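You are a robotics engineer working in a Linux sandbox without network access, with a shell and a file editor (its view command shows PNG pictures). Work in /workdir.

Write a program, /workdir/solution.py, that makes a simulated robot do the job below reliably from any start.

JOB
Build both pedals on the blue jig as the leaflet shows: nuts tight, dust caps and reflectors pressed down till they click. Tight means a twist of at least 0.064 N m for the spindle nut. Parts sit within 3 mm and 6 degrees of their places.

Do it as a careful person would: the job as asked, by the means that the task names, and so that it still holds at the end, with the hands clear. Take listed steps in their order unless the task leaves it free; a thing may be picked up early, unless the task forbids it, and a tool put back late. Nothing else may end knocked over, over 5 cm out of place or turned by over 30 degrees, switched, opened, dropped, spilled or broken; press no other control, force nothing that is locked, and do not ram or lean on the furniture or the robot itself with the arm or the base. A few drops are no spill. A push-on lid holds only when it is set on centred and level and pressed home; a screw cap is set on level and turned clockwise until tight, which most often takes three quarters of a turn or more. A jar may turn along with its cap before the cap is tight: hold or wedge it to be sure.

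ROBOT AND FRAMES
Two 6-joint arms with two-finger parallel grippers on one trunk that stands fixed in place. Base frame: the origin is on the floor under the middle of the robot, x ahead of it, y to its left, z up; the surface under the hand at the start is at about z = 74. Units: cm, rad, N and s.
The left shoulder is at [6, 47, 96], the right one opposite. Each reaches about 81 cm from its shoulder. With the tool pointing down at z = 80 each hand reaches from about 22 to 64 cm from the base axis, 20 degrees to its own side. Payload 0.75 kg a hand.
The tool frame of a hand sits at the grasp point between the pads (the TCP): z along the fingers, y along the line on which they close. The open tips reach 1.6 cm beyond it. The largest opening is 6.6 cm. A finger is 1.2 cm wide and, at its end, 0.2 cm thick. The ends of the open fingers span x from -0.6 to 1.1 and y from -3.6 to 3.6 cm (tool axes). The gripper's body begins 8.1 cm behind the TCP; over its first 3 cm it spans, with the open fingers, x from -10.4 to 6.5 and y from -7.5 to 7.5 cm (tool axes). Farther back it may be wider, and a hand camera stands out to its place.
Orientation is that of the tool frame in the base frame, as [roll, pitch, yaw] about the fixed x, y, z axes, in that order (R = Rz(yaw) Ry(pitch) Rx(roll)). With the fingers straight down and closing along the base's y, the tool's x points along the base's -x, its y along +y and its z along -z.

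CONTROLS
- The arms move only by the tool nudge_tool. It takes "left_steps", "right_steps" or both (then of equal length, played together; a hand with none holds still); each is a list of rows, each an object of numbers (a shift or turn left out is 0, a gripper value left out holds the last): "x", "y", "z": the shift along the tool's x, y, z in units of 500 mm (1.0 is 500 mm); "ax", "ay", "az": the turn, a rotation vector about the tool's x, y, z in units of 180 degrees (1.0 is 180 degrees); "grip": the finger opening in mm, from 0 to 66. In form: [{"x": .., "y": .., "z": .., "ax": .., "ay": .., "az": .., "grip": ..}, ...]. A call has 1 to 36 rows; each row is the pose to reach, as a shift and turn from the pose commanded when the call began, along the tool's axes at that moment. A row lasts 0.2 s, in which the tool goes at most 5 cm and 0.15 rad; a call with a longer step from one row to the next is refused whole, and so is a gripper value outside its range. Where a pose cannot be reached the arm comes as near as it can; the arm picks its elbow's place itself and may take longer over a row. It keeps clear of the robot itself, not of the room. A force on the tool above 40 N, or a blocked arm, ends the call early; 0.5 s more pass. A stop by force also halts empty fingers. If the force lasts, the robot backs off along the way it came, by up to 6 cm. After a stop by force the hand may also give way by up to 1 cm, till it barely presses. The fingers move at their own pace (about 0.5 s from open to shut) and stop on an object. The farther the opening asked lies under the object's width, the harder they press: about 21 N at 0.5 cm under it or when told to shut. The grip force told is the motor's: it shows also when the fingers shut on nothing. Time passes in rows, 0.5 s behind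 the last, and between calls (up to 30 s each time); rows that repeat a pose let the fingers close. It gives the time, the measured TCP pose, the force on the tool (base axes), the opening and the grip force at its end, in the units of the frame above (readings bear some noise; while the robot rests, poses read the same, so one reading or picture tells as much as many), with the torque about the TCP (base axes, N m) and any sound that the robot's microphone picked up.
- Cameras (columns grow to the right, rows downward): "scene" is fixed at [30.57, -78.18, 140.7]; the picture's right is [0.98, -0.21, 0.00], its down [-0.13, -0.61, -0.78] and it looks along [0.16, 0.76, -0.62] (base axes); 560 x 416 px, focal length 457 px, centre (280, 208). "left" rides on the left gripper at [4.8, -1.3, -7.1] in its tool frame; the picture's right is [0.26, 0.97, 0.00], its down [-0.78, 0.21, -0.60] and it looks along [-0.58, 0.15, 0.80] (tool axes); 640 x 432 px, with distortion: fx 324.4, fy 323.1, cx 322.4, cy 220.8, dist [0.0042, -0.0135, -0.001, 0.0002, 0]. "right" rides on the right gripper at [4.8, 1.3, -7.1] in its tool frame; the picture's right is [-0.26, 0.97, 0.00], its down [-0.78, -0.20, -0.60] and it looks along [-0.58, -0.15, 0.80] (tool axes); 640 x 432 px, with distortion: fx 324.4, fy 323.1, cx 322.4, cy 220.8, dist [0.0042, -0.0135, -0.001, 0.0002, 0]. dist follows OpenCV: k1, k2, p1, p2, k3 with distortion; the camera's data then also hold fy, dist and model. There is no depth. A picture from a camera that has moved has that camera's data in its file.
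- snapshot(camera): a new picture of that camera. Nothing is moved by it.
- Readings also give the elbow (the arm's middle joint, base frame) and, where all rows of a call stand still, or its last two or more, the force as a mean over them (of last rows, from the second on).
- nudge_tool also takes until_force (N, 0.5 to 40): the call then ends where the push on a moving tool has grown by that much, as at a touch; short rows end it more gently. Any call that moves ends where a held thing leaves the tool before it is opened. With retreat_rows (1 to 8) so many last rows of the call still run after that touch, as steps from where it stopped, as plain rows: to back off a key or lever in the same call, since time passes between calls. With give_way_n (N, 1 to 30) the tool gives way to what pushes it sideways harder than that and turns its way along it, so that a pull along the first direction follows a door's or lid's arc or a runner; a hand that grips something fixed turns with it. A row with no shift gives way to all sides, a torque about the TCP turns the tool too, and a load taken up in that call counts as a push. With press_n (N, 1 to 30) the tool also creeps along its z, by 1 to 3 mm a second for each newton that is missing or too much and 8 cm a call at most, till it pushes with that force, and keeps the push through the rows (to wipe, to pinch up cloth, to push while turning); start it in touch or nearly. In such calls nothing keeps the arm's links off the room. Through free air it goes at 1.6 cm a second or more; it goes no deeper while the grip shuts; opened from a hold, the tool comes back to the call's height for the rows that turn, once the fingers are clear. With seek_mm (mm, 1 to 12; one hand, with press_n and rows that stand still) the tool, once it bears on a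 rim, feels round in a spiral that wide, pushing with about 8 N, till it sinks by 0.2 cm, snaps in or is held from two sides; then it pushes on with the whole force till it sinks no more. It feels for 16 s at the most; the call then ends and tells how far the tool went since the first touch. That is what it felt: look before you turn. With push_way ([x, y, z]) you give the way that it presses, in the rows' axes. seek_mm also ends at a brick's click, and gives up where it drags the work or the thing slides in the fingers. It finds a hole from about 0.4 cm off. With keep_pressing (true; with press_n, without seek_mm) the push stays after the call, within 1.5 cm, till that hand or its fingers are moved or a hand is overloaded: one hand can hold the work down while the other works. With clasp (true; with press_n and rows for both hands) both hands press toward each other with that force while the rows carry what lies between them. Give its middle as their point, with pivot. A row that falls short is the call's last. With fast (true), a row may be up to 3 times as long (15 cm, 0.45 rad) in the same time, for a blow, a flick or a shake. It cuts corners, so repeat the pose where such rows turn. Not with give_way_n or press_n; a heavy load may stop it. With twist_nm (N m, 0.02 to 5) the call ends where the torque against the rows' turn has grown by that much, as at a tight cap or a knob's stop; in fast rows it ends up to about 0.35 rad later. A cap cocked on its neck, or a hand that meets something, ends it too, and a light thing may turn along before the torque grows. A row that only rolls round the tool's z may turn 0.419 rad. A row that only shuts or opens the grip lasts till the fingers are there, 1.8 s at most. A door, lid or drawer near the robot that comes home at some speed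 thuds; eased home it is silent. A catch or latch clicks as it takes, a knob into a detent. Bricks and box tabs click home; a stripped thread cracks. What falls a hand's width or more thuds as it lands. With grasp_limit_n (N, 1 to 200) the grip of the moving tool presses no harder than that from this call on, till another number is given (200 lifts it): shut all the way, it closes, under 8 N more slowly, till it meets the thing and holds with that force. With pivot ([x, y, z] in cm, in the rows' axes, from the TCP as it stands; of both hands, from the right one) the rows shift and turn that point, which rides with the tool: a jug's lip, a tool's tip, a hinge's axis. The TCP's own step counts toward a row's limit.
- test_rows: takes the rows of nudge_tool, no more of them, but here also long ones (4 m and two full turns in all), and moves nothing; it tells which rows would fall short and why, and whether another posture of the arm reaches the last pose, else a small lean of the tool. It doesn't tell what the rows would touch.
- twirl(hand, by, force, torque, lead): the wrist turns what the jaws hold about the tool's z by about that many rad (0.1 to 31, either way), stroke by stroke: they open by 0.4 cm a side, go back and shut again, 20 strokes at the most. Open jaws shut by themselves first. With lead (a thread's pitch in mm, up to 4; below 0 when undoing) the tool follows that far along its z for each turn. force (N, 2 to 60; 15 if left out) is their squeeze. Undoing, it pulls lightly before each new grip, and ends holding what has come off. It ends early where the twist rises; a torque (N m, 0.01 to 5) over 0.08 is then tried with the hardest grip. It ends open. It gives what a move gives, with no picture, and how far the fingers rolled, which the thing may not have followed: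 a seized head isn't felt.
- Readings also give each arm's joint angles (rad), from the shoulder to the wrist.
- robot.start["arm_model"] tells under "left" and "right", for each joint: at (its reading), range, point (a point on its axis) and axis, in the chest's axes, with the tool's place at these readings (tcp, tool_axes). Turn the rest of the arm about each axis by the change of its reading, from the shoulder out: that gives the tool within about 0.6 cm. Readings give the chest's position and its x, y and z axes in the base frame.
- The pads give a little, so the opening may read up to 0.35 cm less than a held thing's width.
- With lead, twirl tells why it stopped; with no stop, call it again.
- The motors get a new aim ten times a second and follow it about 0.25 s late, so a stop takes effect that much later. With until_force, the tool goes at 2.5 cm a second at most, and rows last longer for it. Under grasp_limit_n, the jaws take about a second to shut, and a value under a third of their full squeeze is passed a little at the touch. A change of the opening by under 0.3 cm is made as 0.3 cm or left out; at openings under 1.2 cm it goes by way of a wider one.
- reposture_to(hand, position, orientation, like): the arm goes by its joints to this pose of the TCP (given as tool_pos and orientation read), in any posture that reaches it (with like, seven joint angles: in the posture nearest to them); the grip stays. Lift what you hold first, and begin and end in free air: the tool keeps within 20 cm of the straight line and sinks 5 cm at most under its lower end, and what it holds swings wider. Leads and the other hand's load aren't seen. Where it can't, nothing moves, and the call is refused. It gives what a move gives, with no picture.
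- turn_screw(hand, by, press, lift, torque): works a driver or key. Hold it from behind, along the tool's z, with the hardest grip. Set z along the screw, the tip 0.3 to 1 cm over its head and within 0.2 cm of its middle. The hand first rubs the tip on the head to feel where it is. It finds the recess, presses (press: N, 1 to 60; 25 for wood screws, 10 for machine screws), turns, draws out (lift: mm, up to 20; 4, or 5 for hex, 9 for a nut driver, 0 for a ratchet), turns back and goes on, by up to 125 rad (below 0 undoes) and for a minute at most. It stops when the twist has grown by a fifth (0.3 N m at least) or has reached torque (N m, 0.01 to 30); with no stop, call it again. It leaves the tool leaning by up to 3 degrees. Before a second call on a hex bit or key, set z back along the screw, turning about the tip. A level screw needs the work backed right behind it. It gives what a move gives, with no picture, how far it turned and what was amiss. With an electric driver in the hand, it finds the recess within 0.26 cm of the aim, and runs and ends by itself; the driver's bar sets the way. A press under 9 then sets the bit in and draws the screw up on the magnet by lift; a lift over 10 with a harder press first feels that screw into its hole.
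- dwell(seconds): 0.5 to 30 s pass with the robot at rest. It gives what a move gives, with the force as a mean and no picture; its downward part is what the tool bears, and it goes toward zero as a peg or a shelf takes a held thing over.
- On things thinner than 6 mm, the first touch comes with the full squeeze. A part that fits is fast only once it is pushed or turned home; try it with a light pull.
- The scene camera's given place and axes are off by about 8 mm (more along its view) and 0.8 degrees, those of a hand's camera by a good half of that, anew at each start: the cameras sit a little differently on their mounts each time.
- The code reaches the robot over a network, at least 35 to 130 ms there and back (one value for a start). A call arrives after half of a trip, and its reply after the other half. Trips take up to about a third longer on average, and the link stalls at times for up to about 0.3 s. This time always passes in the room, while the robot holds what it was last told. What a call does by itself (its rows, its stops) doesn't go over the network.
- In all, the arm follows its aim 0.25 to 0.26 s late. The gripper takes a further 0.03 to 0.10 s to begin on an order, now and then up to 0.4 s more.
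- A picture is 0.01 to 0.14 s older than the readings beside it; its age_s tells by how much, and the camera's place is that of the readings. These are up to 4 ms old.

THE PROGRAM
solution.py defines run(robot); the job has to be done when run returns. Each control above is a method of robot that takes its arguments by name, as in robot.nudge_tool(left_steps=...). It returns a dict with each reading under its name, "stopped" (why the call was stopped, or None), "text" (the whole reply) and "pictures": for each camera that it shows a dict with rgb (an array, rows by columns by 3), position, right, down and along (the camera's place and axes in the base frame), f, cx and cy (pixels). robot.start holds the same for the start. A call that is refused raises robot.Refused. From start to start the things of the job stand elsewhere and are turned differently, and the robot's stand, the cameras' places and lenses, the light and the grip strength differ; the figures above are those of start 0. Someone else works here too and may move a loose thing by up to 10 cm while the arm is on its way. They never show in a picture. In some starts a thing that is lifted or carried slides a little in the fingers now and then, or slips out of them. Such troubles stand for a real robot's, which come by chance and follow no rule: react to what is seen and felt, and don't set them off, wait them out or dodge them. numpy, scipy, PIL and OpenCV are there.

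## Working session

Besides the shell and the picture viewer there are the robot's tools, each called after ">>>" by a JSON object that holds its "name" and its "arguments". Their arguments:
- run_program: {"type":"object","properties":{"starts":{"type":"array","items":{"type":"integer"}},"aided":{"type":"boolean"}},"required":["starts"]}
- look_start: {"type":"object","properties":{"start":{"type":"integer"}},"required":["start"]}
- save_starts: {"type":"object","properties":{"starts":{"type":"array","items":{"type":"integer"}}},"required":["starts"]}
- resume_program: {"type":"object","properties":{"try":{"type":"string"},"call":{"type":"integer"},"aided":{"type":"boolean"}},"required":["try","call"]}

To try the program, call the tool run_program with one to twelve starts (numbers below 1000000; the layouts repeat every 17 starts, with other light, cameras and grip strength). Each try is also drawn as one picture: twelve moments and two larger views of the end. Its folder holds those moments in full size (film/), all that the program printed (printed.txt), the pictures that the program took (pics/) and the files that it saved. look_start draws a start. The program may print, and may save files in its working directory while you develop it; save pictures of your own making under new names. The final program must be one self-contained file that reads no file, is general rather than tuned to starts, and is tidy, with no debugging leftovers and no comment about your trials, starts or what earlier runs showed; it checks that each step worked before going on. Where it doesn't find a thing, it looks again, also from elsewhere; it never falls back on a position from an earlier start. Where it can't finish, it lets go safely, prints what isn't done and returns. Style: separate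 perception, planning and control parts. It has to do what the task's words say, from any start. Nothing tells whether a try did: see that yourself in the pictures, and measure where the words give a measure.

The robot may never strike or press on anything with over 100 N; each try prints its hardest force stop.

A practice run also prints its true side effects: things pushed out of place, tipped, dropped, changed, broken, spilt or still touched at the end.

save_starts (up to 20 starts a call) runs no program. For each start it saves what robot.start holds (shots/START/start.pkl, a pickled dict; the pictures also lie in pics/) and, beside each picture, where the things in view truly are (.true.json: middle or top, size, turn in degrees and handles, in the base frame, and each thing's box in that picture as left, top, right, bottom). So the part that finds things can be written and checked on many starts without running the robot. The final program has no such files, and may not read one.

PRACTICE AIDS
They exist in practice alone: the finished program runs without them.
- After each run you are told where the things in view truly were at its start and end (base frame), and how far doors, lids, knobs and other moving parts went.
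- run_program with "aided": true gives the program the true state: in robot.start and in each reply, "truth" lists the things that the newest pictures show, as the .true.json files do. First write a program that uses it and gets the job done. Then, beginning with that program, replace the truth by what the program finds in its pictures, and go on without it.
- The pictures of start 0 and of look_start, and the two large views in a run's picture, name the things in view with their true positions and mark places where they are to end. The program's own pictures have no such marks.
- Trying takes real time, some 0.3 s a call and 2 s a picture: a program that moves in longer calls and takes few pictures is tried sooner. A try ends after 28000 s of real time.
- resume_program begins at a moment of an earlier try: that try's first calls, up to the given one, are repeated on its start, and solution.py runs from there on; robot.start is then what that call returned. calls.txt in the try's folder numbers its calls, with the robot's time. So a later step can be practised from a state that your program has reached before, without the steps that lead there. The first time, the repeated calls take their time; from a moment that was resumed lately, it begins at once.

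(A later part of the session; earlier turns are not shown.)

```bash
cd /workdir; cat src/p7_plan.py
```

```text
# ======================================================================================
# Planning: how parts are held and where they go
# ======================================================================================

def tool_axes(azimuth, lean):
    """Fingers that lean from straight down toward an azimuth. The camera rides below them and sees
    the work from the side; with a lean under zero it rides above them and sees the work from the top."""
    return rz(azimuth + math.pi * (lean < 0)) @ ry(math.pi - lean)


PAD = np.array([(x, 0, FINGER_TIP - back) for back in np.arange(0, 3, 0.04)
                for x in np.arange(-0.17 - 0.35 * back, 0.83 + 0.11 * back, 0.04)])


def pad_point(axes, depth):
    """The middle of the pads at a depth over their lowest corner, in the tool's frame."""
    heights = PAD @ axes[2]
    return PAD[np.abs(heights - heights.min() - depth) < 0.04].mean(0)


def pad_pose(point, axes, depth):
    return pose(point - axes @ pad_point(axes, depth), axes)


# The tool's pose on a part, the point held, the turn that the closing fingers give the part, and the ways
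# in which the hand may come: from 0, along the fingers, to 1, straight down.
Grasp = collections.namedtuple('Grasp', 'tool point width opening skew cost ways')


def grasps(point, width, opening, depth, leans, azimuths=(0,), skews=(0,), about=EZ, cost=0.0):
    """Grasps of a point from many ways, in degrees; with no depth, by the very ends of the fingers.
    They are skewed about z for a part that stands, and about x for one that lies."""
    result = []
    for lean, sign, azimuth, skew in itertools.product(leans, (1, -1), azimuths, skews):
        vector = rz(azimuth * DEG) @ about * skew * DEG
        axes = turn(vector) @ tool_axes(azimuth * DEG, sign * lean * DEG)
        pad = pad_point(axes * np.sign(90 - lean), depth) if depth else np.array([0.3, 0, 1.2])
        result.append(Grasp(pose(point - axes @ pad, axes), np.array(point, float), width, opening, vector,
                            cost + (skew / 14) ** 2, (0, 0.5, 1) if depth else (0,)))
    return result


# The grasps with a cost are for parts that stand awkwardly or have fallen over.
LEANS, SKEWS = (26, 33, 40, 47, 54), (0, 10, -10, 20, -20)
GRASPS = {
    'spindle': (grasps((0, 0, 4.2), 1.12, 3.0, 1.15, (35, 42, 49, 55), range(0, 180, 10))
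                + grasps((0, 0, 4.2), 1.12, 2.6, None, range(45, 136, 15), range(0, 180, 20), cost=3)
                + grasps((0, 0, 7.5), 0.9, 2.2, None, range(45, 136, 15), range(0, 180, 20), cost=5)
                + grasps((0, 0, 4.6), 1.1, 4.0, None, (45, 60, 120, 135), range(0, 180, 20), (25, -25, 45, -45), EX, cost=5)),
    'seal': grasps((0, 0, 0.15), 2.1, 3.4, 0.55, LEANS),
    'inner bearing': grasps((0, 0, 0.25), 2.14, 3.4, 0.65, LEANS),
    'outer bearing': grasps((0, 0, 0.25), 1.62, 3.0, 0.5, LEANS),
    'washer': grasps((0, 0, 0.1), 1.6, 3.0, 0.45, LEANS),
    'nut': (grasps((0, 0, 0.3), 1.3, 2.8, 0.5, LEANS, (30,), SKEWS)
            + grasps((0, 0, 0.3), 1.4, 2.8, None, (40, 50, 60, 75, 90, 110), cost=8)),
    'cap': (grasps((0, 0, 1.1), 2.58, 4.0, 0.7, (*LEANS, 61, 68, 126, 133, 140))
            + grasps((0, 0, 1.5), 2.58, 3.8, 0.5, range(38, 54, 2), (0, 5), cost=2)),
    'reflector': (grasps((0, 0, 5.7), 0.44, 2.4, 0.6, (24, 30, 36, 42, 48, 54), (90,))
                  + grasps((0, 0, 5.6), 1.3, 2.8, 0.5, (38, 45, 52), cost=3)
                  + grasps((0, 0, 3.0), 1.28, 3.6, None, (45, 60, 90, 120, 135), (0,), (0, 25, -25, 45, -45), EX, cost=9)),
    'body': (grasps((0, 0, 8.0), 2.04, 4.5, 1.1, (12, *LEANS, 61), skews=SKEWS)
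             + grasps((2.6, 0, 7.9), 1.98, 4.5, 0.9, (*LEANS, 61), (0, 180), SKEWS, cost=2)
             + grasps((0, 0, 8.65), 2.06, 3.4, 0.22, (40, 47, 54, 61, 68), range(40, 150, 10), cost=4)
             + grasps((0, 0, 5.7), 1.82, 3.2, None, (58, 64, 70), (90,), cost=7)
             + grasps((0, 0, 2.9), 1.82, 3.2, None, (90, 110, 122), (90,), cost=9)
             + grasps((0, 0, 0.2), 2.56, 3.8, None, (112, 125, 140), (70, 90, 110), cost=9)
             + grasps((2.6, 0, 1.1), 1.98, 4.0, None, (125, 135, 145), (0, 180), (0, 15, -15), cost=5)
             + grasps((-3.7, 0, 4.5), 1.98, 4.8, None, (45, 60, 90, 120, 135), (0,), (0, 25, -25), EX, cost=9))}
GRIP_LIMITS = {'seal': 8, 'cap': 22}

# The heights of a part's foot where it meets what takes it, where it is surely in, where it is let go
# and where it then rests; how far off centre it may be; the lean that shows the work best, and the
# cost of leaning the other way.
Fit = collections.namedtuple('Fit', 'entry deep release seat snug lean other_way')
FITS = {
    'spindle': Fit(1.9, 0.45, 0.05, 0.0, 0.3, 35, 4),
    'seal': Fit(SPINDLE_LENGTH, 4.0, 2.9, 2.35, 0.4, 33, 4),
    'inner bearing': Fit(SPINDLE_LENGTH, 4.2, 3.15, 2.65, 0.4, 33, 4),
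    'body': Fit(SPINDLE_LENGTH, 2.98, 2.7, 2.65, 0.4, 36, 1),
    'outer bearing': Fit(SPINDLE_LENGTH, 12.3, 11.85, 10.97, 0.15, -33, 12),
    'washer': Fit(SPINDLE_LENGTH, 12.3, 11.95, 11.45, 0.15, -33, 12),
    'nut': Fit(SPINDLE_LENGTH, 12.75, 11.9, 12.45, 0.1, -33, 12),
    'cap': Fit(SPINDLE_LENGTH, 11.36, 10.9, 11.25, 0.1, -33, 3),
    'reflector': Fit(FRAME_TOP, 4.3, 3.4, 2.6, 0.4, 42, 15)}

# The parts that click: the height of their foot once they have, and the hardest push to give them.
Snap = collections.namedtuple('Snap', 'home force')
SNAPS = {'cap': Snap(11.1, 56), 'reflector': Snap(2.4, 40)}


class Place:
    """Where a part of a kind belongs on a pedal; reflectors have one at each end of the body."""

    def __init__(self, pedal, kind, part, end=0):
        self.pedal, self.kind, self.part, self.end, self.fit = pedal, kind, part, end, FITS[kind]
        self.yaws = np.arange(0, {'body': 180, 'nut': 60}.get(kind, 1), 10) * DEG
        self.clicked, self.wrench, self.done = False, None, False

    def __str__(self):
        return f"the {'left' if self.pedal.side > 0 else 'right'} pedal's {self.kind}"

    @property
    def base(self):
        return self.pedal.body if self.end else self.pedal.sway

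    def local(self, height, yaw=0.0):
        return pose((self.end * CHANNEL_X, 0, height), rz(yaw))

    def pose(self, height, yaw=0.0):
        return self.base.pose @ self.local(height, yaw)

    def yaw_of(self, part_pose):
        return math.atan2(*(inverse(self.base.pose) @ part_pose)[1::-1, 0])

    def take(self, yaw):
        """From now on the part is expected at rest in this place."""
        doubt = spread(0.01, [0.1, 0.1, 0]) if self.kind == 'spindle' else spread([0.03, 0.03, 0.06], [0.4, 0.4, 3])
        self.part.reset(self.base, self.local(SNAPS[self.kind].home if self.clicked else self.fit.seat, yaw), doubt)
        self.part.state = 'built'


# ======================================================================================
# Planning: reach, room and ways
# ======================================================================================

def gripper_points(side):
    """Points on the gripper's bar, housing and cameras, in the tool's frame."""
    def prism(half, corners):
        return np.array([(x, y, z) for y in (-half, half) for x, z in corners], float), 'black'

    return Shape([box((-3.2, 2.9), 7.6, (-11.1, -8.1), 'black'), box(3, 4, (-23, -11.1), 'black'),
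                  prism(2.3, ((-10.5, -9.4), (-6.4, -11.3), (-11.7, -12), (-7.6, -13.9))),
                  prism(2, ((-7, -11.5), (-7.6, -13.9), (-2.5, -11.5), (-2.5, -15))),
                  box((3.9, 6.5), (-1.3 * side - 1.2, -1.3 * side + 1.2), (-9.3, -6.7), 'black')]).surface(1.1)


GRIPPER = {side: gripper_points(side) for side in (1, -1)}
FINGER = finger_shape(1).surface(0.7)
STAND_FRONT, STAND_TOP = 18.0, 85.0
STAND_OFF = 7.0
LIFT = 2.6
RUN_UP = 14 * DEG


@functools.cache
def load_points(kind):
    return SHAPES[kind].surface(0.9)


def raised(tools, height):
    """One pose or many, moved up."""
    result = np.array(tools)
    result[..., 2, 3] += height
    return result


def backed(tools, way):
    """One pose of the tool or many, drawn back along the fingers."""
    return tools @ pose(-way * EZ)


def approach(tool, way, share):
    """The pose that lies a share of the stand-off before a grasp, on one of its ways."""
    return shifted(tool, share * (STAND_OFF - 2 * way) * unit(way * EZ - (1 - way) * tool[:3, 2]))


def push_pose(body_pose, angle, way, end, axes):
    """The tool's pose at which shut fingertips touch one end of a body that has turned by an angle, to turn it on one way."""
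    frame = body_pose @ pose(axes=rz(angle))
    ahead = frame[:3, 1] * end * way
    tips = np.vstack([(PAD + np.outer(0.18 + 0.43 * (FINGER_TIP - PAD[:, 2]), EY)) * [1, side, 1] for side in (1, -1)]) @ axes.T
    tips = tips[tips[:, 2] < tips[:, 2].min() + 0.65]
    middle = np.array([*tips[:, :2].mean(0), tips[:, 2].min()])
    contact = apply(frame, (4.0 * end, -0.99 * end * way, FRAME_TOP - 0.65))
    return pose(contact - middle - ahead * ((tips - middle) @ ahead).max(), axes)


def blend(start, end, share):
    """The pose that lies a share of the way from start to end."""
    rotation = turn(share * turn_vector(end[:3, :3] @ start[:3, :3].T)) @ start[:3, :3]
    return pose(start[:3, 3] + share * (end[:3, 3] - start[:3, 3]), rotation)


def steps_between(start, end, shift, angle):
    """How many steps of a shift and an angle at most lie between two poses, as a fraction."""
    far = np.linalg.norm(end[:3, 3] - start[:3, 3]) / shift
    return max(far, np.linalg.norm(turn_vector(end[:3, :3] @ start[:3, :3].T)) / angle)


def straight(hand, start, end, step):
    """Joint readings along the straight way of the true tool from one pose to another."""
    count = max(1, math.ceil(steps_between(start, end, step, step * 0.045)))
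    return [hand.kinematics.confine(hand.joints_for(blend(start, end, (k + 1) / count))) for k in range(count)]


def paced(hand, corners, step):
    """Joint readings through others, with even steps of the tool that start and end gently."""
    fine = np.vstack([np.linspace(a, b, math.ceil(np.abs(b - a).max() / 0.06) + 2)[:-1]
                      for a, b in zip(corners, corners[1:])] + [corners[-1]])
    tools = [hand.tool_at(q) for q in fine]
    way = np.cumsum([0] + [steps_between(a, b, step, 0.135) + 1e-9 for a, b in zip(tools, tools[1:])])
    count = math.ceil(way[-1]) + 1
    steps = np.minimum(1, np.minimum(np.arange(count) + 1, count - np.arange(count)) / 2)
    marks = np.cumsum(steps) * way[-1] / steps.sum()
    return list(np.column_stack([np.interp(marks, way, column) for column in fine.T]))


# The first leg of a part's way: who takes it how, where it goes, and whether that is its place.
Leg = collections.namedtuple('Leg', 'cost hand grasp target final')


class Planner:
    """Weighs poses by how easily an arm reaches them and how much room they leave."""

    REGRASP = 9.0

    def __init__(self, scene):
        self.scene = scene

    @staticmethod
    def strain(hand, runs):
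        """The cost of holding each run of tool poses (poses by runs): a stretched arm or straight wrist is unsteady."""
        q = hand.joints_for(np.asarray(runs))
        cost = (0.89 / np.maximum(q[..., 2], 0.1)) ** 5 + (0.25 / np.maximum(q[..., 4], 0.01)) ** 2
        cost += np.sum((np.maximum(np.abs(q[..., 3:]) - [1.4, 1.75, 2.5], 0) / [0.7, 0.2, 0.35]) ** 2, axis=-1)
        cost += (np.maximum(q[..., 1] - 1.16, 0) / 0.03) ** 2
        smooth = np.abs(np.diff(q, axis=0)).max(axis=(0, -1), initial=0) < 1.4
        return np.where(hand.kinematics.allows(q).all(0) & smooth, (cost.max(0) + cost[0]) / 2, np.inf)

    @staticmethod
    def _points(hand, tool, gap, load):
        """Points on the gripper with the forearm, and on the fingers with their load."""
        elbow, wrist = hand.kinematics.forward(hand.joints_for(tool))[1][2:4] + hand.shoulder
        forearm = np.linspace(wrist, elbow, 12)[:, None] + 4.5 * np.vstack([np.eye(3), -np.eye(3)])
        tips = [(FINGER + gap / 2 * EY) * [1, side, 1] for side in (1, -1)]
        tips += [apply(load.local, load_points(load.name))] if load else []
        return np.vstack([apply(tool, GRIPPER[hand.side]), *forearm]), apply(tool, np.vstack(tips))

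    def room(self, hand, tool, gap, load=None, skip=()):
        """How far the gripper, and how far the fingers with their load, stay from everything else."""
        bulk, tips = self._points(hand, tool, gap, load)
        points = np.vstack([bulk, tips])
        free = np.concatenate([bulk[:, 2], tips[:, 2] + 0.5]) - self.scene.floor
        free = np.minimum(free, np.maximum(points[:, 0] - STAND_FRONT, points[:, 2] - STAND_TOP))
        for thing in self.scene.things:
            if thing not in skip and thing.parent is not hand.tool:
                local = apply(inverse(thing.pose), points)
                near = np.linalg.norm(local - thing.shape.middle, axis=1) < thing.shape.radius + 3
                if near.any():
                    free[near] = np.minimum(free[near], thing.shape.distance(local[near]))
        return free[:len(bulk)].min(), free[len(bulk):].min()

    def crowding(self, hand, tools, gap, skip=()):
        """The cost of the least room at some poses."""
        cost = 0.0
        for tool in tools:
            bulk, tips = self.room(hand, tool, gap, skip=skip)
            if bulk < 0.3 or tips < -0.1:
                return np.inf
            cost = max(cost, (max(1.6 - bulk, 0) / 0.5) ** 2 + (max(0.5 - tips, 0) / 0.3) ** 2)
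        return cost

    def choose(self, runs, costs, gap, hands=None, skip=()):
        """The cost, hand and index of the best of many runs of tool poses (poses by runs)."""
        hands, runs, best = hands or self.scene.hands, np.asarray(runs), (np.inf, None, None)
        totals = np.array([self.strain(hand, runs) + costs for hand in hands])
        for h, k in zip(*np.unravel_index(np.argsort(totals, axis=None)[:300], totals.shape)):
            if totals[h, k] >= best[0] - 0.2:
                break
            total = totals[h, k] + self.crowding(hands[h], runs[:, k], gap, skip)
            best = (total, hands[h], k) if total < best[0] else best
        if best[1] is None:
            raise Mishap('neither hand gets there')
        return best

    def _aloft(self, hand, tool, height, gap, load):
        """A pose raised until nothing hangs under a height, and drawn in and righted as far as the arm needs."""
        tool = raised(tool, max(0, height - np.vstack(self._points(hand, tool, gap, load))[:, 2].min()))
        wrist = tool[:3, 3] - Kinematics.HAND * tool[:3, 2] - hand.shoulder
        excess = np.hypot(*wrist[:2]) - math.sqrt(max(58.8 ** 2 - wrist[2] ** 2, 400))
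        return hand.tool_at(hand.kinematics.confine(hand.joints_for(shifted(tool, -max(excess, 0) * unit(wrist * [1, 1, 0])))))

    def route(self, hand, target, gap, load=None):
        """Joint readings on the lowest way to a pose that keeps well clear of everything."""
        start, best = hand.tool.pose, (-np.inf, None)
        ends = [(end[:3, 3], min(self.room(hand, end, gap, load)) - 0.3) for end in (start, target)]
        for height in (0, 80, 85, 91, 94, 98, 102):
            first, last = (self._aloft(hand, end, height, gap, load) if height else end for end in (start, target))
            rise = [hand.joints, *straight(hand, start, first, 2)]
            drop = [hand.joints_for(last), *straight(hand, last, target, 2)]
            legs = ((rise, 3.0), ([rise[-1], drop[0]], 4.2), (drop, 3.0))
            path = [q for corners, step in legs if np.abs(corners[-1] - corners[0]).max() > 0.004
                    for q in paced(hand, corners, step)] or drop[-1:]
            margin, toll = 0.0, 0.015 * max(height - 80, 0)
            for tool in map(hand.tool_at, path):
                need = min(2.2, *(room + 0.25 * np.linalg.norm(tool[:3, 3] - at) for at, room in ends))
                margin = min(margin, min(self.room(hand, tool, gap, load)) - need)
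                if margin - toll < best[0]:
                    break
            best = max(best, (margin - toll, path), key=lambda pair: pair[0])
            if margin == 0:
                break
        if best[0] < -1.9:
            raise Mishap('no free way leads there')
        return best[1]

    def vantage(self, point, distance, sight=-EZ, hands=None):
        """A hand and a pose from which its camera sees a point, about along a line of sight."""
        options = []
        for hand in hands or self.scene.hands:
            axes = [tool_axes(azimuth * DEG, lean * DEG) for azimuth in range(-120, 121, 12) for lean in range(-59, 45, 8)]
            cameras = np.array([pose(axes=one) for one in axes]) @ hand.mount
            tools = np.array([pose(point - distance * camera[:3, 2] - camera[:3, 3], one) for camera, one in zip(cameras, axes)])
            costs = 30 * (1 - cameras[:, :3, 2] @ unit(sight)) + 0.3 * np.abs(hand.joints_for(tools) - hand.joints).max(1)
            with contextlib.suppress(Mishap):
                cost, _, k = self.choose([tools], costs, 6.6, [hand])
                options.append((cost, hand, tools[k]))
        if not options:
            raise Mishap('neither hand gets a view there')
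        return min(options, key=lambda option: option[0])[1:]

    def fingertips(self, point, depth, gap, azimuths, costs=lambda azimuth: 0, skip=()):
        """A hand and the tool's axes for working at a point with the pads, while the tool turns by some azimuths."""
        attitudes = [(azimuth * DEG, lean * DEG) for azimuth in range(-110, 111, 5) for lean in (-44, -36, -28, 22, 30, 37, 44, 51)]
        runs = [[pad_pose(point, tool_axes(azimuth + by, lean), depth) for azimuth, lean in attitudes] for by in azimuths]
        totals = [((lean - 30 * DEG * np.sign(lean)) / 0.3) ** 2 + (lean < 0) + costs(azimuth) for azimuth, lean in attitudes]
        _, hand, k = self.choose([*runs, backed(np.array(runs[0]), 4)], totals, gap, skip=skip)
        return hand, tool_axes(*attitudes[k])

    def sweep(self, body, by):
        """A hand, an end of the body and the tool's axes for pushing the body round by an angle."""
        options = [(end, tool_axes(azimuth * DEG, lean * DEG)) for end in (1, -1) for azimuth in range(-105, 106, 15)
                   for lean in (-38, -25, 15, 30, 43)]
        angles = np.linspace(-RUN_UP * np.sign(by), by, 4)
        runs = np.array([[push_pose(body.pose, angle, np.sign(by), *option) for option in options] for angle in angles])
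        riding = [thing for thing in self.scene.things if body in (thing, thing.parent)]
        _, hand, k = self.choose([raised(runs[0], 3), *runs], 0, 0, skip=riding)
        return hand, *options[k]

    def _rests(self, part):
        """Poses in which a part may be set down on clear spots of the table. A body that has fallen over
        may be laid down, and a spindle keeps the side up that is up now."""
        ways = RESTS[part.name] + (LANDINGS['body'][:2] if part.name == 'body' and part.axis[2] < 0.5 else [])
        if part.name == 'spindle':
            ways = [axes @ rz(math.atan2(part.pose[2, 1], -part.pose[2, 0])) for axes in ways]
        grid = np.array([(x, y, TABLE + 0.3) for x in np.arange(29.0, 52) for y in np.arange(-54.0, 55)])
        reach = max(part.shape.radius, 2.0) + 2.5
        for thing in self.scene.things:
            if thing is not part:
                grid = grid[thing.shape.distance(apply(inverse(thing.pose), grid), reach) >= reach]
        spots = {tuple(grid[np.argmin(np.linalg.norm(grid[:, :2] - wish, axis=1)), :2])
                 for wish in ((34, 0), (41, 0), (38, 9), (38, -9), (48, 48), (48, -48)) if len(grid)}
        return [resting(part.shape, rz(yaw) @ axes, np.array([*spot, TABLE])) for spot in sorted(spots) for axes in ways
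                for yaw in np.arange(0, 360 if abs(axes[2, 2]) < 0.5 else PERIODS.get(part.name, 1), 20) * DEG]

    def parking(self, part):
        """The pose on the table in which a held part is set down most easily; if need be, just as it hangs."""
        rests = self._rests(part)
        low = part.pose[2, 3] - apply(part.pose, part.shape.points)[:, 2].min()
        hanging = [pose((*rest[:2, 3], TABLE + low), part.pose[:3, :3]) for rest in rests[::3]]
        tools = np.reshape(rests + hanging, (-1, 4, 4)) @ inverse(part.local)
        costs = (np.arccos(np.clip(-tools[:, 2, 2], -1, 1)) / 0.7) ** 4 + 30 * (np.arange(len(tools)) >= len(rests))
        return (rests + hanging)[self.choose([raised(tools, 0.5), raised(tools, LIFT)], costs, part.grasp.opening, [part.holder])[2]]

    def grasp_pose(self, part_pose, grasp, share=0.0):
        """The tool's pose for a grasp, raised where the fingertips would dig into what lies under the part;
        or the pose a share of the stand-off before that."""
        tool = part_pose @ grasp.tool
        level = self.scene.level_at(apply(part_pose, [grasp.point]))[0]
        return approach(raised(tool, max(0, level + 0.06 - apply(tool, PAD)[:, 2].min())), grasp.ways[0], share)

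    def plan(self, place, detour=None):
        """The first leg of the best way to bring a part to its place. With a detour the part is set down
        in between; if that is left open, only where it pays. A leg of infinite cost means there is no way."""
        leg = self._search(place, self._rests(place.part) if detour else [], detour)
        if detour is None and leg.cost > self.REGRASP + 5:
            leg = self._search(place, self._rests(place.part), detour)
        return leg

    def _search(self, place, rests, detour):
        """Finds the cheapest chain of grasps over a part's poses; room is only checked along chains that look best."""
        part, fit, hands = place.part, place.fit, self.scene.hands
        holds = GRASPS[part.name] + ([part.grasp._replace(tool=inverse(part.local))] if part.state == 'held' else [])
        spins = np.array([pose(axes=rz(yaw * DEG)) for yaw in range(0, 360, PERIODS.get(part.name, 10))])
        poses, stops = np.array([part.pose, *rests, *(place.pose(fit.release + 0.4, yaw) for yaw in place.yaws)]), len(rests) + 1
        tools = poses[:, None, None] @ (spins @ np.array([hold.tool for hold in holds])[:, None])
        rises = np.where(np.arange(len(poses)) < stops, LIFT, fit.entry + 0.8 - fit.release)

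        tilt, slope = np.arccos(np.clip(-tools[..., 2, 2], -1, 1)) / DEG, np.abs(tools[..., 2, 1])
        attitude = (np.maximum(tilt - 45, 0) / 15) ** 2 + (slope / 0.2) ** 2
        attitude[stops:] = ((tilt[stops:] - abs(fit.lean)) / 14) ** 2 + fit.other_way * (tools[stops:, ..., 2, 0] * fit.lean > 0)
        attitude[stops:] += (part.name == 'body') * np.abs(place.yaws - math.pi / 2)[:, None, None]
        attitude[1:stops] += self.REGRASP
        usable = (tilt < 74) & (slope < 0.45)
        cost = np.full((len(hands), *usable.shape), np.inf)
        some = tools[usable]
        for h, hand in enumerate(hands):
            runs = [backed(some, STAND_OFF), some, raised(some, rises[np.nonzero(usable)[0]])]
            cost[h][usable] = self.strain(hand, runs[1:]) + attitude[usable] + np.minimum(0.1 * self.strain(hand, runs[:2]), 4)
        checked, fitted = np.zeros(cost.shape, bool), {}
        if part.state == 'held':
            cost[:, 0], checked[:, 0] = np.inf, True
            cost[hands.index(part.holder), 0, -1, 0] = 0

        for _ in range(600):
            chain, total = self._cheapest(cost, stops, np.array([hold.cost for hold in holds]), detour)
            fresh = [index for index in chain if not checked[index]]
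            if not fresh:
                break
            for h, p, g, s in fresh:
                tool = self.grasp_pose(poses[p] @ spins[s], holds[g]) if p < stops else tools[p, g, s]
                extra, fitted[h, p, g, s] = self._access(hands[h], tool, rises[p], holds[g], p == 0, part)
                cost[h, p, g, s] += extra
                checked[h, p, g, s] = True
        if fresh or not chain:
            return Leg(np.inf, None, None, None, False)
        (h, _, g, s), (_, p, _, t) = chain[:2]
        grasp = fitted.get(chain[0], holds[g])
        grasp = grasp._replace(tool=spins[s] @ grasp.tool, point=apply(spins[s], grasp.point), skew=apply(spins[s], grasp.skew))
        return Leg(total, hands[h], grasp, tools[p, g, t] @ inverse(grasp.tool), p >= stops)

    def _access(self, hand, tool, rise, grasp, taking, part):
        """The cost of the room at a grasp, over it and on the best way to it or from it; and the grasp with that way.
        A grasp like one that has failed costs more. Where things stand close beside a loose part, the fingers open less."""
        toll, opening = 0.0, grasp.opening
        if taking and part.parent is None:
            toll, opening = min((extra + (max(0.6 - self.room(hand, raised(tool, 0.55), gap, skip=[part])[1], 0) / 0.15) ** 2, gap)
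                                for extra, gap in ((0, opening), (1.5, grasp.width + 0.9 + 3 * np.linalg.norm(grasp.skew))))
        toll += taking * sum(6 / (1 + steps_between(tool, failed, 1.0, 0.2) ** 4) for failed in part.failures)
        gap, best = opening - 0.4 * (not taking), (np.inf, 0)
        least = self.crowding(hand, [tool, raised(tool, rise / 2), raised(tool, rise)], gap, [part])
        for way in grasp.ways if taking else (0,):
            run = [approach(tool, way, share) for share in (0.5, 1)]
            if least + 2 * way < best[0] and hand.reaches(run[1]):
                best = min(best, (max(least, self.crowding(hand, run, gap, [part])) + 2 * way, way))
        return best[0] + toll, grasp._replace(opening=opening, ways=best[1:])

    @staticmethod
    def _cheapest(cost, stops, grasp_costs, detour):
        """The indices (hand, pose, grasp, spin) of takes and puts from the first pose to a pose beyond stops, and their cost."""
        def onward(end=None):
            return (least + value[:, None])[:, 1:end].min(1, initial=np.inf) + grasp_costs

        least, value = cost.min(3), np.where(np.arange(cost.shape[1]) < stops, np.inf, 0)
        for _ in range(2 * (stops > 1)):
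            value[:stops] = (least[:, :stops] + onward()[:, None]).min(axis=(0, 2))
        end = stops if detour else None
        total, chain, p = (least[:, 0] + onward(end)).min(), [], 0
        while p < stops and np.isfinite(total) and len(chain) < 8:
            h, g = np.unravel_index(np.argmin(least[:, p] + onward(end)), least[:, p].shape)
            following = 1 + np.argmin((least[h, :, g] + value)[1:end])
            chain += [(h, at, g, np.argmin(cost[h, at, g])) for at in (p, following)]
            p, end = following, None
        return chain, total
```

```bash
cd /workdir; cat src/p2_things.py src/p4_view.py
```

```text
TABLE = 74.0
TRAY_HEIGHT = 1.4
JIG_TOP = 3.1
SOCKET_Y = 6.8
SOCKET_FLOOR = 1.2
PEG_HEIGHT = 0.9
SPINDLE_LENGTH = 12.6
SHOULDER_RADIUS = 0.88
HALF_FLAT = 31.5 * DEG
FRAME_TOP = 8.31
CHANNEL_X = 4.3
REFLECTOR_LENGTH = 6.2
NUT_HOME = 11.67
NUT_PITCH = 0.125
CAP_HEIGHT = 2.0
FINGER_TIP = 1.6

# Where the left tray holds its parts, from the middle of its row of rings; the right one mirrors it.
TRAY_PLACES = {'spindle': (15.2, -8.7, 0), 'seal': (0, -8.7, PEG_HEIGHT), 'inner bearing': (0, -2.9, PEG_HEIGHT),
               'outer bearing': (0, 2.9, PEG_HEIGHT), 'washer': (0, 8.7, PEG_HEIGHT), 'nut': (7.2, -8.7, PEG_HEIGHT),
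               'reflector 1': (7.2, 3.1, 0), 'reflector 2': (7.2, 8.9, 0)}


def tray_shape(side):
    solids = [box((-3.47, 19.42), (-12.34 * side, 12.56 * side), (-TRAY_HEIGHT, 0), 'wood'),
              cylinder(1.7, (0, 0.37), 'white', (15.26, 4.32 * side)),
              cylinder(0.5, (0, 2.4), 'white', (15.26, 4.32 * side), 8)]
    for name, (x, y, z) in TRAY_PLACES.items():
        y *= side
        if z:
            solids.append(cylinder(0.6, (0, z - 0.01), 'steel', (x, y), 8))
        else:
            half_x, half_y, top = (1.3, 1.4, 1.5) if name == 'spindle' else (1.1, 0.7, 1.4)
            solids.append(box((x - half_x, x + half_x), (y - half_y, y + half_y), (0, top), 'wood'))
    return Shape(solids, outlined=2)


def jig_shape():
    """The plate, the block, its sockets and screws, and last the place of its lettering."""
    solids = [box(3.59, 10.81, (0, 0.5), 'plate'), box(1.83, 9.2, (0.5, JIG_TOP), 'jig')]
    for end in (-1, 1):
        solids.append(box(0.77, (end * SOCKET_Y - 0.89, end * SOCKET_Y + 0.89), (1, JIG_TOP + 0.003), 'socket'))
        solids += [cylinder(0.44, (0.1, 0.56), 'screw', (x, end * 10.01), 12) for x in (-2.81, 2.81)]
    return Shape(solids + [box(0.8, 3.6, (1, JIG_TOP + 0.003), 'jig')], outlined=len(solids))


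def leaflet_shape():
    """The leaning card, from the middle of its foot."""
    corners = [(x + back, y, z) for x, z in ((0, 0), (15, 26)) for y in (-21.2, 21.2) for back in (0, 0.4)]
    return Shape([(np.array(corners, float), 'white')])


def body_shape():
    """The pedal body, with its barrel along z and its channels at the ends of x.
    The barrel is a little short, so that the bearing in its bore shows."""
    solids = [cylinder(1.28, (0, 1.55), 'green'), cylinder((1.28, 0.91), (1.55, 2.6), 'green'),
              cylinder(0.91, (2.6, 6.4), 'green'), cylinder((0.91, 1.03), (6.4, 7.25), 'green'),
              cylinder(1.03, (7.25, 8.7), 'green'), cylinder(0.87, (8.3, 8.703), 'bore')]
    for end in (-1, 1):
        for x, y, z in (((1.03, 4), 0.99, (7.48, FRAME_TOP)), ((1.03, 4), 0.99, (0.69, 1.47)),
                        ((0.9, 3.5), 0.28, (4.11, 4.87)), ((3.45, 4), 0.99, (1.47, 7.48)),
                        ((4, 4.75), 0.75, (1.45, 2)), ((4, 4.75), (0.75, 0.99), (1.45, FRAME_TOP)),
                        ((4, 4.75), (-0.75, -0.99), (1.45, FRAME_TOP)), ((4.6, 4.75), (0.56, 0.75), (2, FRAME_TOP)),
                        ((4.6, 4.75), (-0.56, -0.75), (2, FRAME_TOP))):
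            solids.append(box(end * np.array(x), y, z, 'green'))
    return Shape(solids)


def finger_shape(side):
    """One finger in the tool's axes, with the gap shut; its wedge gives edges and its root only hides."""
    wedge = [(x, y, FINGER_TIP) for x in (-0.17, 0.82) for y in (0, 0.18)]
    wedge += [(-1.79, 0.44, -3), (-1.79, 2.18, -3), (1.32, 0.44, -3), (1.74, 2.18, -3)]
    root = [(-1.6, 0.42, -2.4), (1.6, 0.42, -2.4), (-1.6, 2.0, -2.4), (1.7, 2.1, -2.4), (2.6, 0.5, -3.2),
            (2.7, 2.9, -3.2), (0, 3.4, -4), (2.7, 0.8, -8), (2.7, 3.6, -8), (-3.4, 0.8, -8), (-3.4, 3.6, -8)]
    return Shape([(np.array(points) * [1, side, 1], 'finger') for points in (wedge, root)], outlined=1)


def spindle_shape():
    """The spindle, foot down. Its shoulder is round, with a flat toward each end of x."""
    arcs = [(*rz(angle)[:2, 0] * end * SHOULDER_RADIUS, z)
            for angle in np.linspace(HALF_FLAT, math.pi - HALF_FLAT, 9) for end in (1, -1) for z in (1.2, 2.05)]
    return Shape([cylinder(0.69, (0, 1.2), 'shiny'), (np.array(arcs), 'nut'), cylinder(1.05, (2.05, 2.35), 'shiny'),
                  cylinder(0.59, (2.35, 3.3), 'shiny'), cylinder((0.59, 0.36), (3.3, 10), 'shiny'),
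                  cylinder(0.36, (10, 11.4), 'shiny'), cylinder(0.36, (11.4, SPINDLE_LENGTH), 'steel')])


SHAPES = {
    'spindle': spindle_shape(),
    'seal': ring_shape(0.3, 0.6, (1.08, 'black')),
    'inner bearing': ring_shape(0.5, 0.6, (1.07, 'steel'), (0.93, 'blue'), (0.73, 'steel')),
    'outer bearing': ring_shape(0.5, 0.39, (0.81, 'steel'), (0.67, 'red'), (0.52, 'steel')),
    'washer': ring_shape(0.2, 0.4, (0.8, 'brass')),
    'nut': ring_shape(0.6, 0.43, (0.74, 'nut'), sides=6),
    'cap': Shape([cylinder(1.29, (0, 1.62), 'black'), cylinder((1.29, 1.09), (1.62, CAP_HEIGHT), 'black'),
                  cylinder(1.03, (-0.003, 1.8), 'hollow')], outlined=2, bore='blind'),
    'reflector': Shape([box(0.21, 0.64, (0, 5.6), 'orange'), box(0.22, 0.66, (5.6, REFLECTOR_LENGTH), 'black')]),
    'body': body_shape()}

# The least turn about z, in degrees, after which a part looks the same; the others are round.
PERIODS = {'spindle': 180, 'nut': 60, 'reflector': 180, 'body': 180}

# How a part rests steadily on a level top, and how else it may land there.
UPRIGHT, INVERTED, LYING, LYING_TURNED = np.eye(3), ry(math.pi), ry(90 * DEG), ry(90 * DEG) @ rz(90 * DEG)
RESTS = {kind: [UPRIGHT] for kind in SHAPES} | {'spindle': [ry(93.7 * DEG), UPRIGHT], 'reflector': [LYING],
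                                                'cap': [UPRIGHT, INVERTED, LYING]}
LANDINGS = {kind: [LYING] for kind in SHAPES} | {'spindle': [], 'reflector': [LYING_TURNED], 'cap': [],
                                                 'body': [ry(1 * DEG) @ LYING_TURNED, LYING, INVERTED]}


def resting(shape, axes, spot):
    """The pose in which a shape with some axes has its middle over a spot and touches the spot's level."""
    middle = axes @ shape.middle
    return pose(spot - [middle[0], middle[1], (shape.points @ axes[2]).min()], axes)


def flipped(shape, place):
    """The pose of a shape that is turned end for end about its middle."""
    axes = place[:3, :3]
    pivot = EZ if abs(axes[2, 2]) < 0.1 else axes[:, np.argmax(np.abs(axes[2, :2]))]
    return pose(apply(place, shape.middle), turn(math.pi * pivot) @ axes) @ pose(-shape.middle)

# ======================================================================================
# Perception: fitting the models to a picture
# ======================================================================================

class Outline:
    """Points along the edges that a thing should show, with the colour step expected across each."""

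    def __init__(self, thing, points, normals, steps, creases):
        self.thing, self.points, self.normals, self.steps, self.creases = thing, points, normals, steps, creases
        self.targets = self.strengths = self.residuals = np.zeros(len(points))

    def support(self):
        """The share of the outline that the picture bears out."""
        weights = np.where(self.creases, 0.3, 1.0)
        found = np.minimum(2 * self.strengths, 1) * (np.abs(self.residuals) < 1.5)
        return float(weights @ found / (weights.sum() + 3))


class View:
    """One picture, the frame of the camera that took it and the things that may show in it."""

    def __init__(self, picture, camera, things):
        self.rgb, self.camera, self.things, self.belief = picture['rgb'], camera, things, camera.belief
        self.focal = np.array([picture['f'], picture.get('fy', picture['f'])])
        self.centre = np.array([picture['cx'], picture['cy']])
        self.dist = np.array(picture.get('dist', np.zeros(5)), float)
        self.size = np.array(self.rgb.shape[1::-1])
        self.features = colour_features(self.rgb)
        self.count = 0

    def _distort(self, flat):
        k1, k2, p1, p2, k3 = self.dist
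        x, y = flat[..., 0], flat[..., 1]
        r2 = np.minimum(x * x + y * y, 2.5)
        tangent = np.stack([2 * p1 * x * y + p2 * (r2 + 2 * x * x), p1 * (r2 + 2 * y * y) + 2 * p2 * x * y], -1)
        return flat * (1 + r2 * (k1 + r2 * (k2 + r2 * k3)))[..., None] + tangent

    def project(self, local):
        """Pixels of points given in the camera's frame."""
        return self._distort(local[..., :2] / np.maximum(local[..., 2:], 0.5)) * self.focal + self.centre

    def rays(self, pixels):
        """Unit rays in the camera's frame through pixels."""
        seen = flat = (pixels - self.centre) / self.focal
        for _ in range(2):
            flat = flat + seen - self._distort(flat)
        return unit(np.concatenate([flat, np.ones_like(flat[..., :1])], -1))

    def pixels(self, points):
        """Pixels of points given in the base frame."""
        return self.project(apply(inverse(self.camera.pose), points))

    def inside(self, pixels, margin=3):
        return np.all((pixels > margin) & (pixels < self.size - 1 - margin), axis=-1)

    def on_level(self, pixels, height):
        """Where the rays through pixels meet a level plane."""
        camera = self.camera.pose
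        rays = self.rays(np.asarray(pixels, float)) @ camera[:3, :3].T
        return camera[:3, 3] + rays * ((height - camera[2, 3]) / np.minimum(rays[..., 2:], -1e-3))

    def cast(self, pixels, delta, without=None):
        """Depth, thing (-1 for none), solid, face and colour that the models show at pixels."""
        rays, camera = self.rays(pixels), self.camera.placed(delta)[0]
        depth, hits = np.full(len(rays), np.inf), np.full((4, len(rays)), -1)
        hits[3] = COLOUR_ID['table']
        for k, thing in enumerate(self.things):
            eye = inverse(thing.placed(delta)[0]) @ camera
            reach, solid, face = thing.shape.cast(eye[:3, 3], rays @ eye[:3, :3].T)
            nearer = (reach < depth) & (thing is not without)
            depth[nearer] = reach[nearer]
            hits[:, nearer] = np.stack([np.full(len(rays), k), solid, face, thing.shape.colours[solid]])[:, nearer]
        return (depth, *hits)

    def silhouette(self, solids, place, mask=None):
        """A mask of the pixels that solids cover at a pose."""
        mask = np.zeros(self.rgb.shape[:2], np.uint8) if mask is None else mask
        local = inverse(self.camera.pose) @ place
        for points in solids:
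            seen = apply(local, points)
            if seen[:, 2].max() > 1:
                corners = np.round(16 * self.project(seen).clip(-4000, 4000)).astype(np.int32)
                cv2.fillConvexPoly(mask, cv2.convexHull(corners), 1, shift=4)
        return mask

    def _edge_points(self, thing, camera, delta, spacing):
        """Evenly spaced points on a thing's edges within the picture, with their solids and normals."""
        shape, local = thing.shape, inverse(camera) @ thing.placed(delta)[0]
        edges = shape.visible_edges(inverse(local)[:3, 3])
        ends = shape.points[shape.ends[edges]]
        lengths = np.linalg.norm(np.diff(self.project(apply(local, ends)), axis=1)[:, 0], axis=1).clip(1e-6, 900)
        total = np.concatenate([[0], np.cumsum(lengths)])
        marks = np.arange(spacing / 2, total[-1], spacing)
        edge = np.searchsorted(total, marks) - 1
        share = ((marks - total[edge]) / lengths[edge])[:, None]
        points = ends[edge, 0] * (1 - share) + ends[edge, 1] * share
        seen = apply(local, points)
        pixels = self.project(seen)
        tangents = unit(self.project(apply(local, points + 0.01 * unit(ends[edge, 1] - ends[edge, 0]))) - pixels)
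        keep = self.inside(pixels) & (seen[:, 2] > 2)
        return [a[keep] for a in (points, pixels, tangents[:, ::-1] * [1, -1], np.linalg.norm(seen, axis=1),
                                  shape.owners[edges[edge]])]

    def outlines(self, things, delta, spacing=3.0):
        """The outlines of things as the camera should see them, without their hidden stretches."""
        camera = self.camera.placed(delta)[0]
        parts = [self._edge_points(thing, camera, delta, spacing) for thing in things]
        points, pixels, normals, depths, solids = map(np.concatenate, zip(*parts))
        owners = np.repeat([self.things.index(thing) for thing in things], [len(part[0]) for part in parts])
        probes = pixels + np.array([-0.5, 0.5, -1.6, 1.6])[:, None, None] * normals
        reach, thing, solid, face, colour = (a.reshape(4, -1) for a in self.cast(probes.reshape(-1, 2), delta))
        own = ((thing == owners) & (solid == solids) & (np.abs(reach - depths) < 0.03 * depths))[:2]
        covered = (reach[:2] < depths - 0.03 * depths).any(0)
        crease = colour[2] == colour[3]
        broken = (np.abs(np.minimum(reach[0], 999) - np.minimum(reach[1], 999)) > 0.3) | (own.all(0) & (face[0] != face[1]))
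        usable = own.any(0) & ~covered & (colour[:2] == colour[2:]).all(0)
        usable &= ~crease | (broken & np.isin(colour[2], CREASED))
        outward, steps = np.where(own[0], 1.0, -1.0)[:, None], NOMINAL[colour[3]] - NOMINAL[colour[2]]
        crease |= np.isin(colour[2:], GLINTING).any(0) | (np.linalg.norm(steps, axis=1) < 0.15)
        steps = np.where(crease[:, None], [0.2, 0, 0], steps * outward)
        chosen = [(one, usable & (owners == self.things.index(one))) for one in things]
        return [Outline(one, points[k], (normals * outward)[k], steps[k], crease[k]) for one, k in chosen if k.sum() >= 5]

    @functools.lru_cache(maxsize=5)
    def _slopes(self, scale):
        """Colour steps to the right and downward, blurred to a scale."""
        blurred = cv2.GaussianBlur(self.features, (0, 0), scale) * (2.5 * math.hypot(scale, 1.2) / 8)
        return cv2.Sobel(blurred, -1, 1, 0), cv2.Sobel(blurred, -1, 0, 1)

    def _response(self, outline, pixels, scale):
        """How well the colour steps at pixels (points by trials by 2) match those of the outline.
        Where the hue changes as it should, shade may make either side the brighter one."""
        where = np.ascontiguousarray(pixels, np.float32)
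        right, down = (cv2.remap(s, where, None, cv2.INTER_LINEAR) for s in self._slopes(scale))
        normals, size = outline.normals[:, None, None].astype(np.float32), np.linalg.norm(outline.steps, axis=1)[:, None]
        across = right * normals[..., 0] + down * normals[..., 1]
        along = np.einsum('ijk,ik->ij', across, (outline.steps / size).astype(np.float32))
        hue = np.linalg.norm(outline.steps[:, 1:], axis=1, keepdims=True) + 1e-6
        tint = np.einsum('ijk,ik->ij', across[..., 1:], (outline.steps[:, 1:] / hue).astype(np.float32))
        shaded = np.hypot(tint, across[..., 0]) * np.clip(tint / (0.3 * hue), 0, 1) * (hue > 0.2)
        along = np.where(outline.creases[:, None], np.linalg.norm(across, axis=2), np.maximum(along, shaded))
        purity = along ** 2 / (np.sum(right ** 2 + down ** 2, axis=2) + 4e-4)
        return along, np.minimum(along / (0.6 * size), 1) * purity

    def _motion(self, outline, delta):
        """The outline's pixels, their change with a twist of the thing, and that twist per row."""
        (camera, carried), (place, jacobian) = self.camera.placed(delta), outline.thing.placed(delta)
        points = apply(place, outline.points)
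        x, y, z = (local := apply(inverse(camera), points)).T
        slope = np.array([[1 / z, 0 * z, -x / z ** 2], [0 * z, 1 / z, -y / z ** 2]]).transpose(2, 0, 1)
        slope = slope * self.focal[:, None] @ camera[:3, :3].T
        return self.project(local), np.concatenate([slope, np.cross(points[:, None], slope)], 2), jacobian - carried

    def _match(self, outline, delta, reach):
        """Looks along each normal for the nearest edge of the right colours."""
        pixels = self._motion(outline, delta)[0]
        offsets = np.arange(-reach - 1, reach + 1.1, 0.5)
        along, score = self._response(outline, pixels[:, None] + offsets[:, None] * outline.normals[:, None], 0.8)
        peaks = (along[:, 2:-2] >= along[:, 1:-3]) & (along[:, 2:-2] > along[:, 3:-1])
        best = np.argmax(score[:, 2:-2] * peaks * np.exp(-(offsets[2:-2] / reach) ** 2), axis=1) + 2
        rows = np.arange(len(best))
        before, peak, after = (along[rows, best + k] for k in (-2, 0, 2))
        fine = np.clip((before - after) / np.minimum(2 * (before - 2 * peak + after), -1e-6), -0.5, 0.5)
        outline.targets = np.sum(pixels * outline.normals, axis=1) + offsets[best] + fine
        outline.strengths = score[rows, best] * peaks[rows, best - 2]

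    def _step(self, outlines, delta, tolerance):
        """One robust Gauss-Newton step; each outline may be a little wider or larger than its model."""
        information, pull = np.zeros_like(self.belief.cov), np.zeros_like(delta)
        for outline in outlines:
            pixels, motion, twist = self._motion(outline, delta)
            outline.residuals = outline.targets - np.sum(pixels * outline.normals, axis=1)
            weights = outline.strengths * np.where(outline.creases, 0.4, 1) / (1 + (outline.residuals / tolerance) ** 2) ** 2
            weights = weights / (0.6 ** 2 * (1 + weights.sum() / 40))
            growth = np.sum((pixels - pixels.mean(0)) * outline.normals, axis=1) * 0.025 / outline.thing.shape.radius
            rows = np.column_stack([np.einsum('ij,ijk->ik', outline.normals, motion), outline.residuals,
                                    np.full(len(weights), 0.4), growth])
            sums = rows.T @ (rows * weights[:, None])
            sums = sums[:7, :7] - sums[:7, 7:] @ np.linalg.solve(sums[7:, 7:] + np.eye(2), sums[7:, :7])
            information += twist.T @ sums[:6, :6] @ twist
            pull += twist.T @ sums[:6, 6]
        cov = self.belief.cov
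        return np.linalg.solve(np.eye(len(delta)) + cov @ information, cov @ (pull + information @ delta)), information

    def _search(self, outlines, rng):
        """Tries many poses that the belief allows, from coarse to fine, and returns the best."""
        zero = self.belief.zero()
        values, vectors = np.linalg.eigh(self.belief.cov)
        root = vectors * np.sqrt(np.maximum(values, 0))
        every = max(1, sum(len(o.points) for o in outlines) // 200)
        few = [Outline(o.thing, *(a[::every] for a in (o.points, o.normals, o.steps, o.creases))) for o in outlines]
        starts, motions = zip(*[(p, m @ (t @ root)) for p, m, t in (self._motion(o, zero) for o in few)])
        stacked = np.concatenate(motions).reshape(-1, len(zero))
        _, sizes, modes = np.linalg.svd(stacked / math.sqrt(len(stacked) / 2), full_matrices=False)
        modes, sizes = modes[:7], sizes[:7]
        best, width = np.zeros((1, len(sizes))), 1.4 * sizes[0]
        while width > 1.5:
            scale = float(2 ** np.clip(round(math.log2(width / 4)), 0, 3))
            trials = best[rng.integers(len(best), size=700)]
            trials[1:] += rng.normal(size=(699, len(sizes))) * np.minimum(width / np.maximum(sizes, 1e-6), 1.2)
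            score = -0.003 * np.sum(trials ** 2, axis=1) * sum(len(o.points) for o in few)
            for outline, start, motion in zip(few, starts, motions):
                pixels = start[:, None] + (motion @ modes.T @ trials.T).transpose(0, 2, 1)
                score += np.where(outline.creases, 0.3, 1) @ self._response(outline, pixels, scale)[1]
            best, width = trials[np.argsort(-score)[:8]], width / 2.2
        return root @ modes.T @ best[0]

    def match(self, things, seed=0):
        """How well things can be made to fit, with that change of the belief and its information."""
        delta, information = self.belief.zero(), np.zeros_like(self.belief.cov)
        outlines = self.outlines(things, delta) if things else []
        if outlines:
            delta = self._search(outlines, np.random.default_rng(seed))
            for passes in (((7, 4.0), (5, 2.5)), ((4, 1.8), (3, 1.3), (2, 1.0))):
                outlines = self.outlines(things, delta)
                for reach, tolerance in passes:
                    for outline in outlines:
                        self._match(outline, delta, reach)
                    for _ in range(2):
                        delta, information = self._step(outlines, delta, tolerance)
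        counts = [len(outline.points) for outline in outlines]
        self.count = sum(counts)
        return np.dot(counts, [outline.support() for outline in outlines]) / max(self.count, 1), delta, information

    def fit(self, things, least=0.45):
        """Fits things together and, if the picture bears them out, takes the fit into the belief."""
        support, delta, information = self.match(things)
        if support >= least:
            self.belief.commit(delta, information)
        return support

    def track(self, thing, doubts, about=None, least=0.45):
        """Fits a thing that may have moved, allowing for the least of some doubts that gives a good fit."""
        before, best = self.belief.cov, (-np.inf,)
        for k, doubt in enumerate(doubts):
            self.belief.cov = before.copy()
            thing.loosen(doubt, about)
            support, delta, information = self.match([thing])
            if support - 0.05 * k > best[0]:
                best = support - 0.05 * k, support, delta, information, self.belief.cov
            if support > 0.72:
                break
        _, support, delta, information, cov = best
        self.belief.cov = cov if support >= least else before
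        if support >= least:
            self.belief.commit(delta, information)
        return support

    def _inner_pixels(self, thing, place):
        pixels = np.argwhere(cv2.erode(self.silhouette(thing.shape.solids, place), np.ones((3, 3), np.uint8)))
        return pixels[::len(pixels) // 600 + 1]

    def likeness(self, thing, delta):
        """How well the light and shade within a thing agree with its model, lit from above."""
        place = self.camera.pose @ inverse(self.camera.placed(delta)[0]) @ thing.placed(delta)[0]
        pixels = self._inner_pixels(thing, place)
        _, owner, solid, face, colour = self.cast(pixels[:, ::-1].astype(float), delta)
        own = owner == self.things.index(thing)
        if own.sum() < 20:
            return 0.0
        upward = np.array([thing.shape.planes[s][f, :3] for s, f in zip(solid[own], face[own])]) @ place[2, :3]
        errors = self.features[(*pixels[own].T, 0)] - NOMINAL[colour[own], 0] - 0.17 * upward
        return math.exp(-np.mean(np.abs(errors - np.median(errors))) / 0.07)

    def presence(self, thing):
        """The share of a thing's pixels whose colour is more like its own than like that of what lies behind it.
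        It is about a half where the colours don't tell."""
        pixels, weights = self._inner_pixels(thing, thing.pose), np.array([0.2, 1, 1])
        front, behind = (self.cast(pixels[:, ::-1].astype(float), self.belief.zero(), without)[4] for without in (None, thing))
        seen, telling = self.features[(*pixels.T,)], np.square(NOMINAL[front] - NOMINAL[behind]) @ weights > 0.2 ** 2
        nearer = np.square(seen - NOMINAL[front]) @ weights < np.square(seen - NOMINAL[behind]) @ weights
        return (np.sum(nearer & telling) + 8) / (np.sum(telling) + 16)
```

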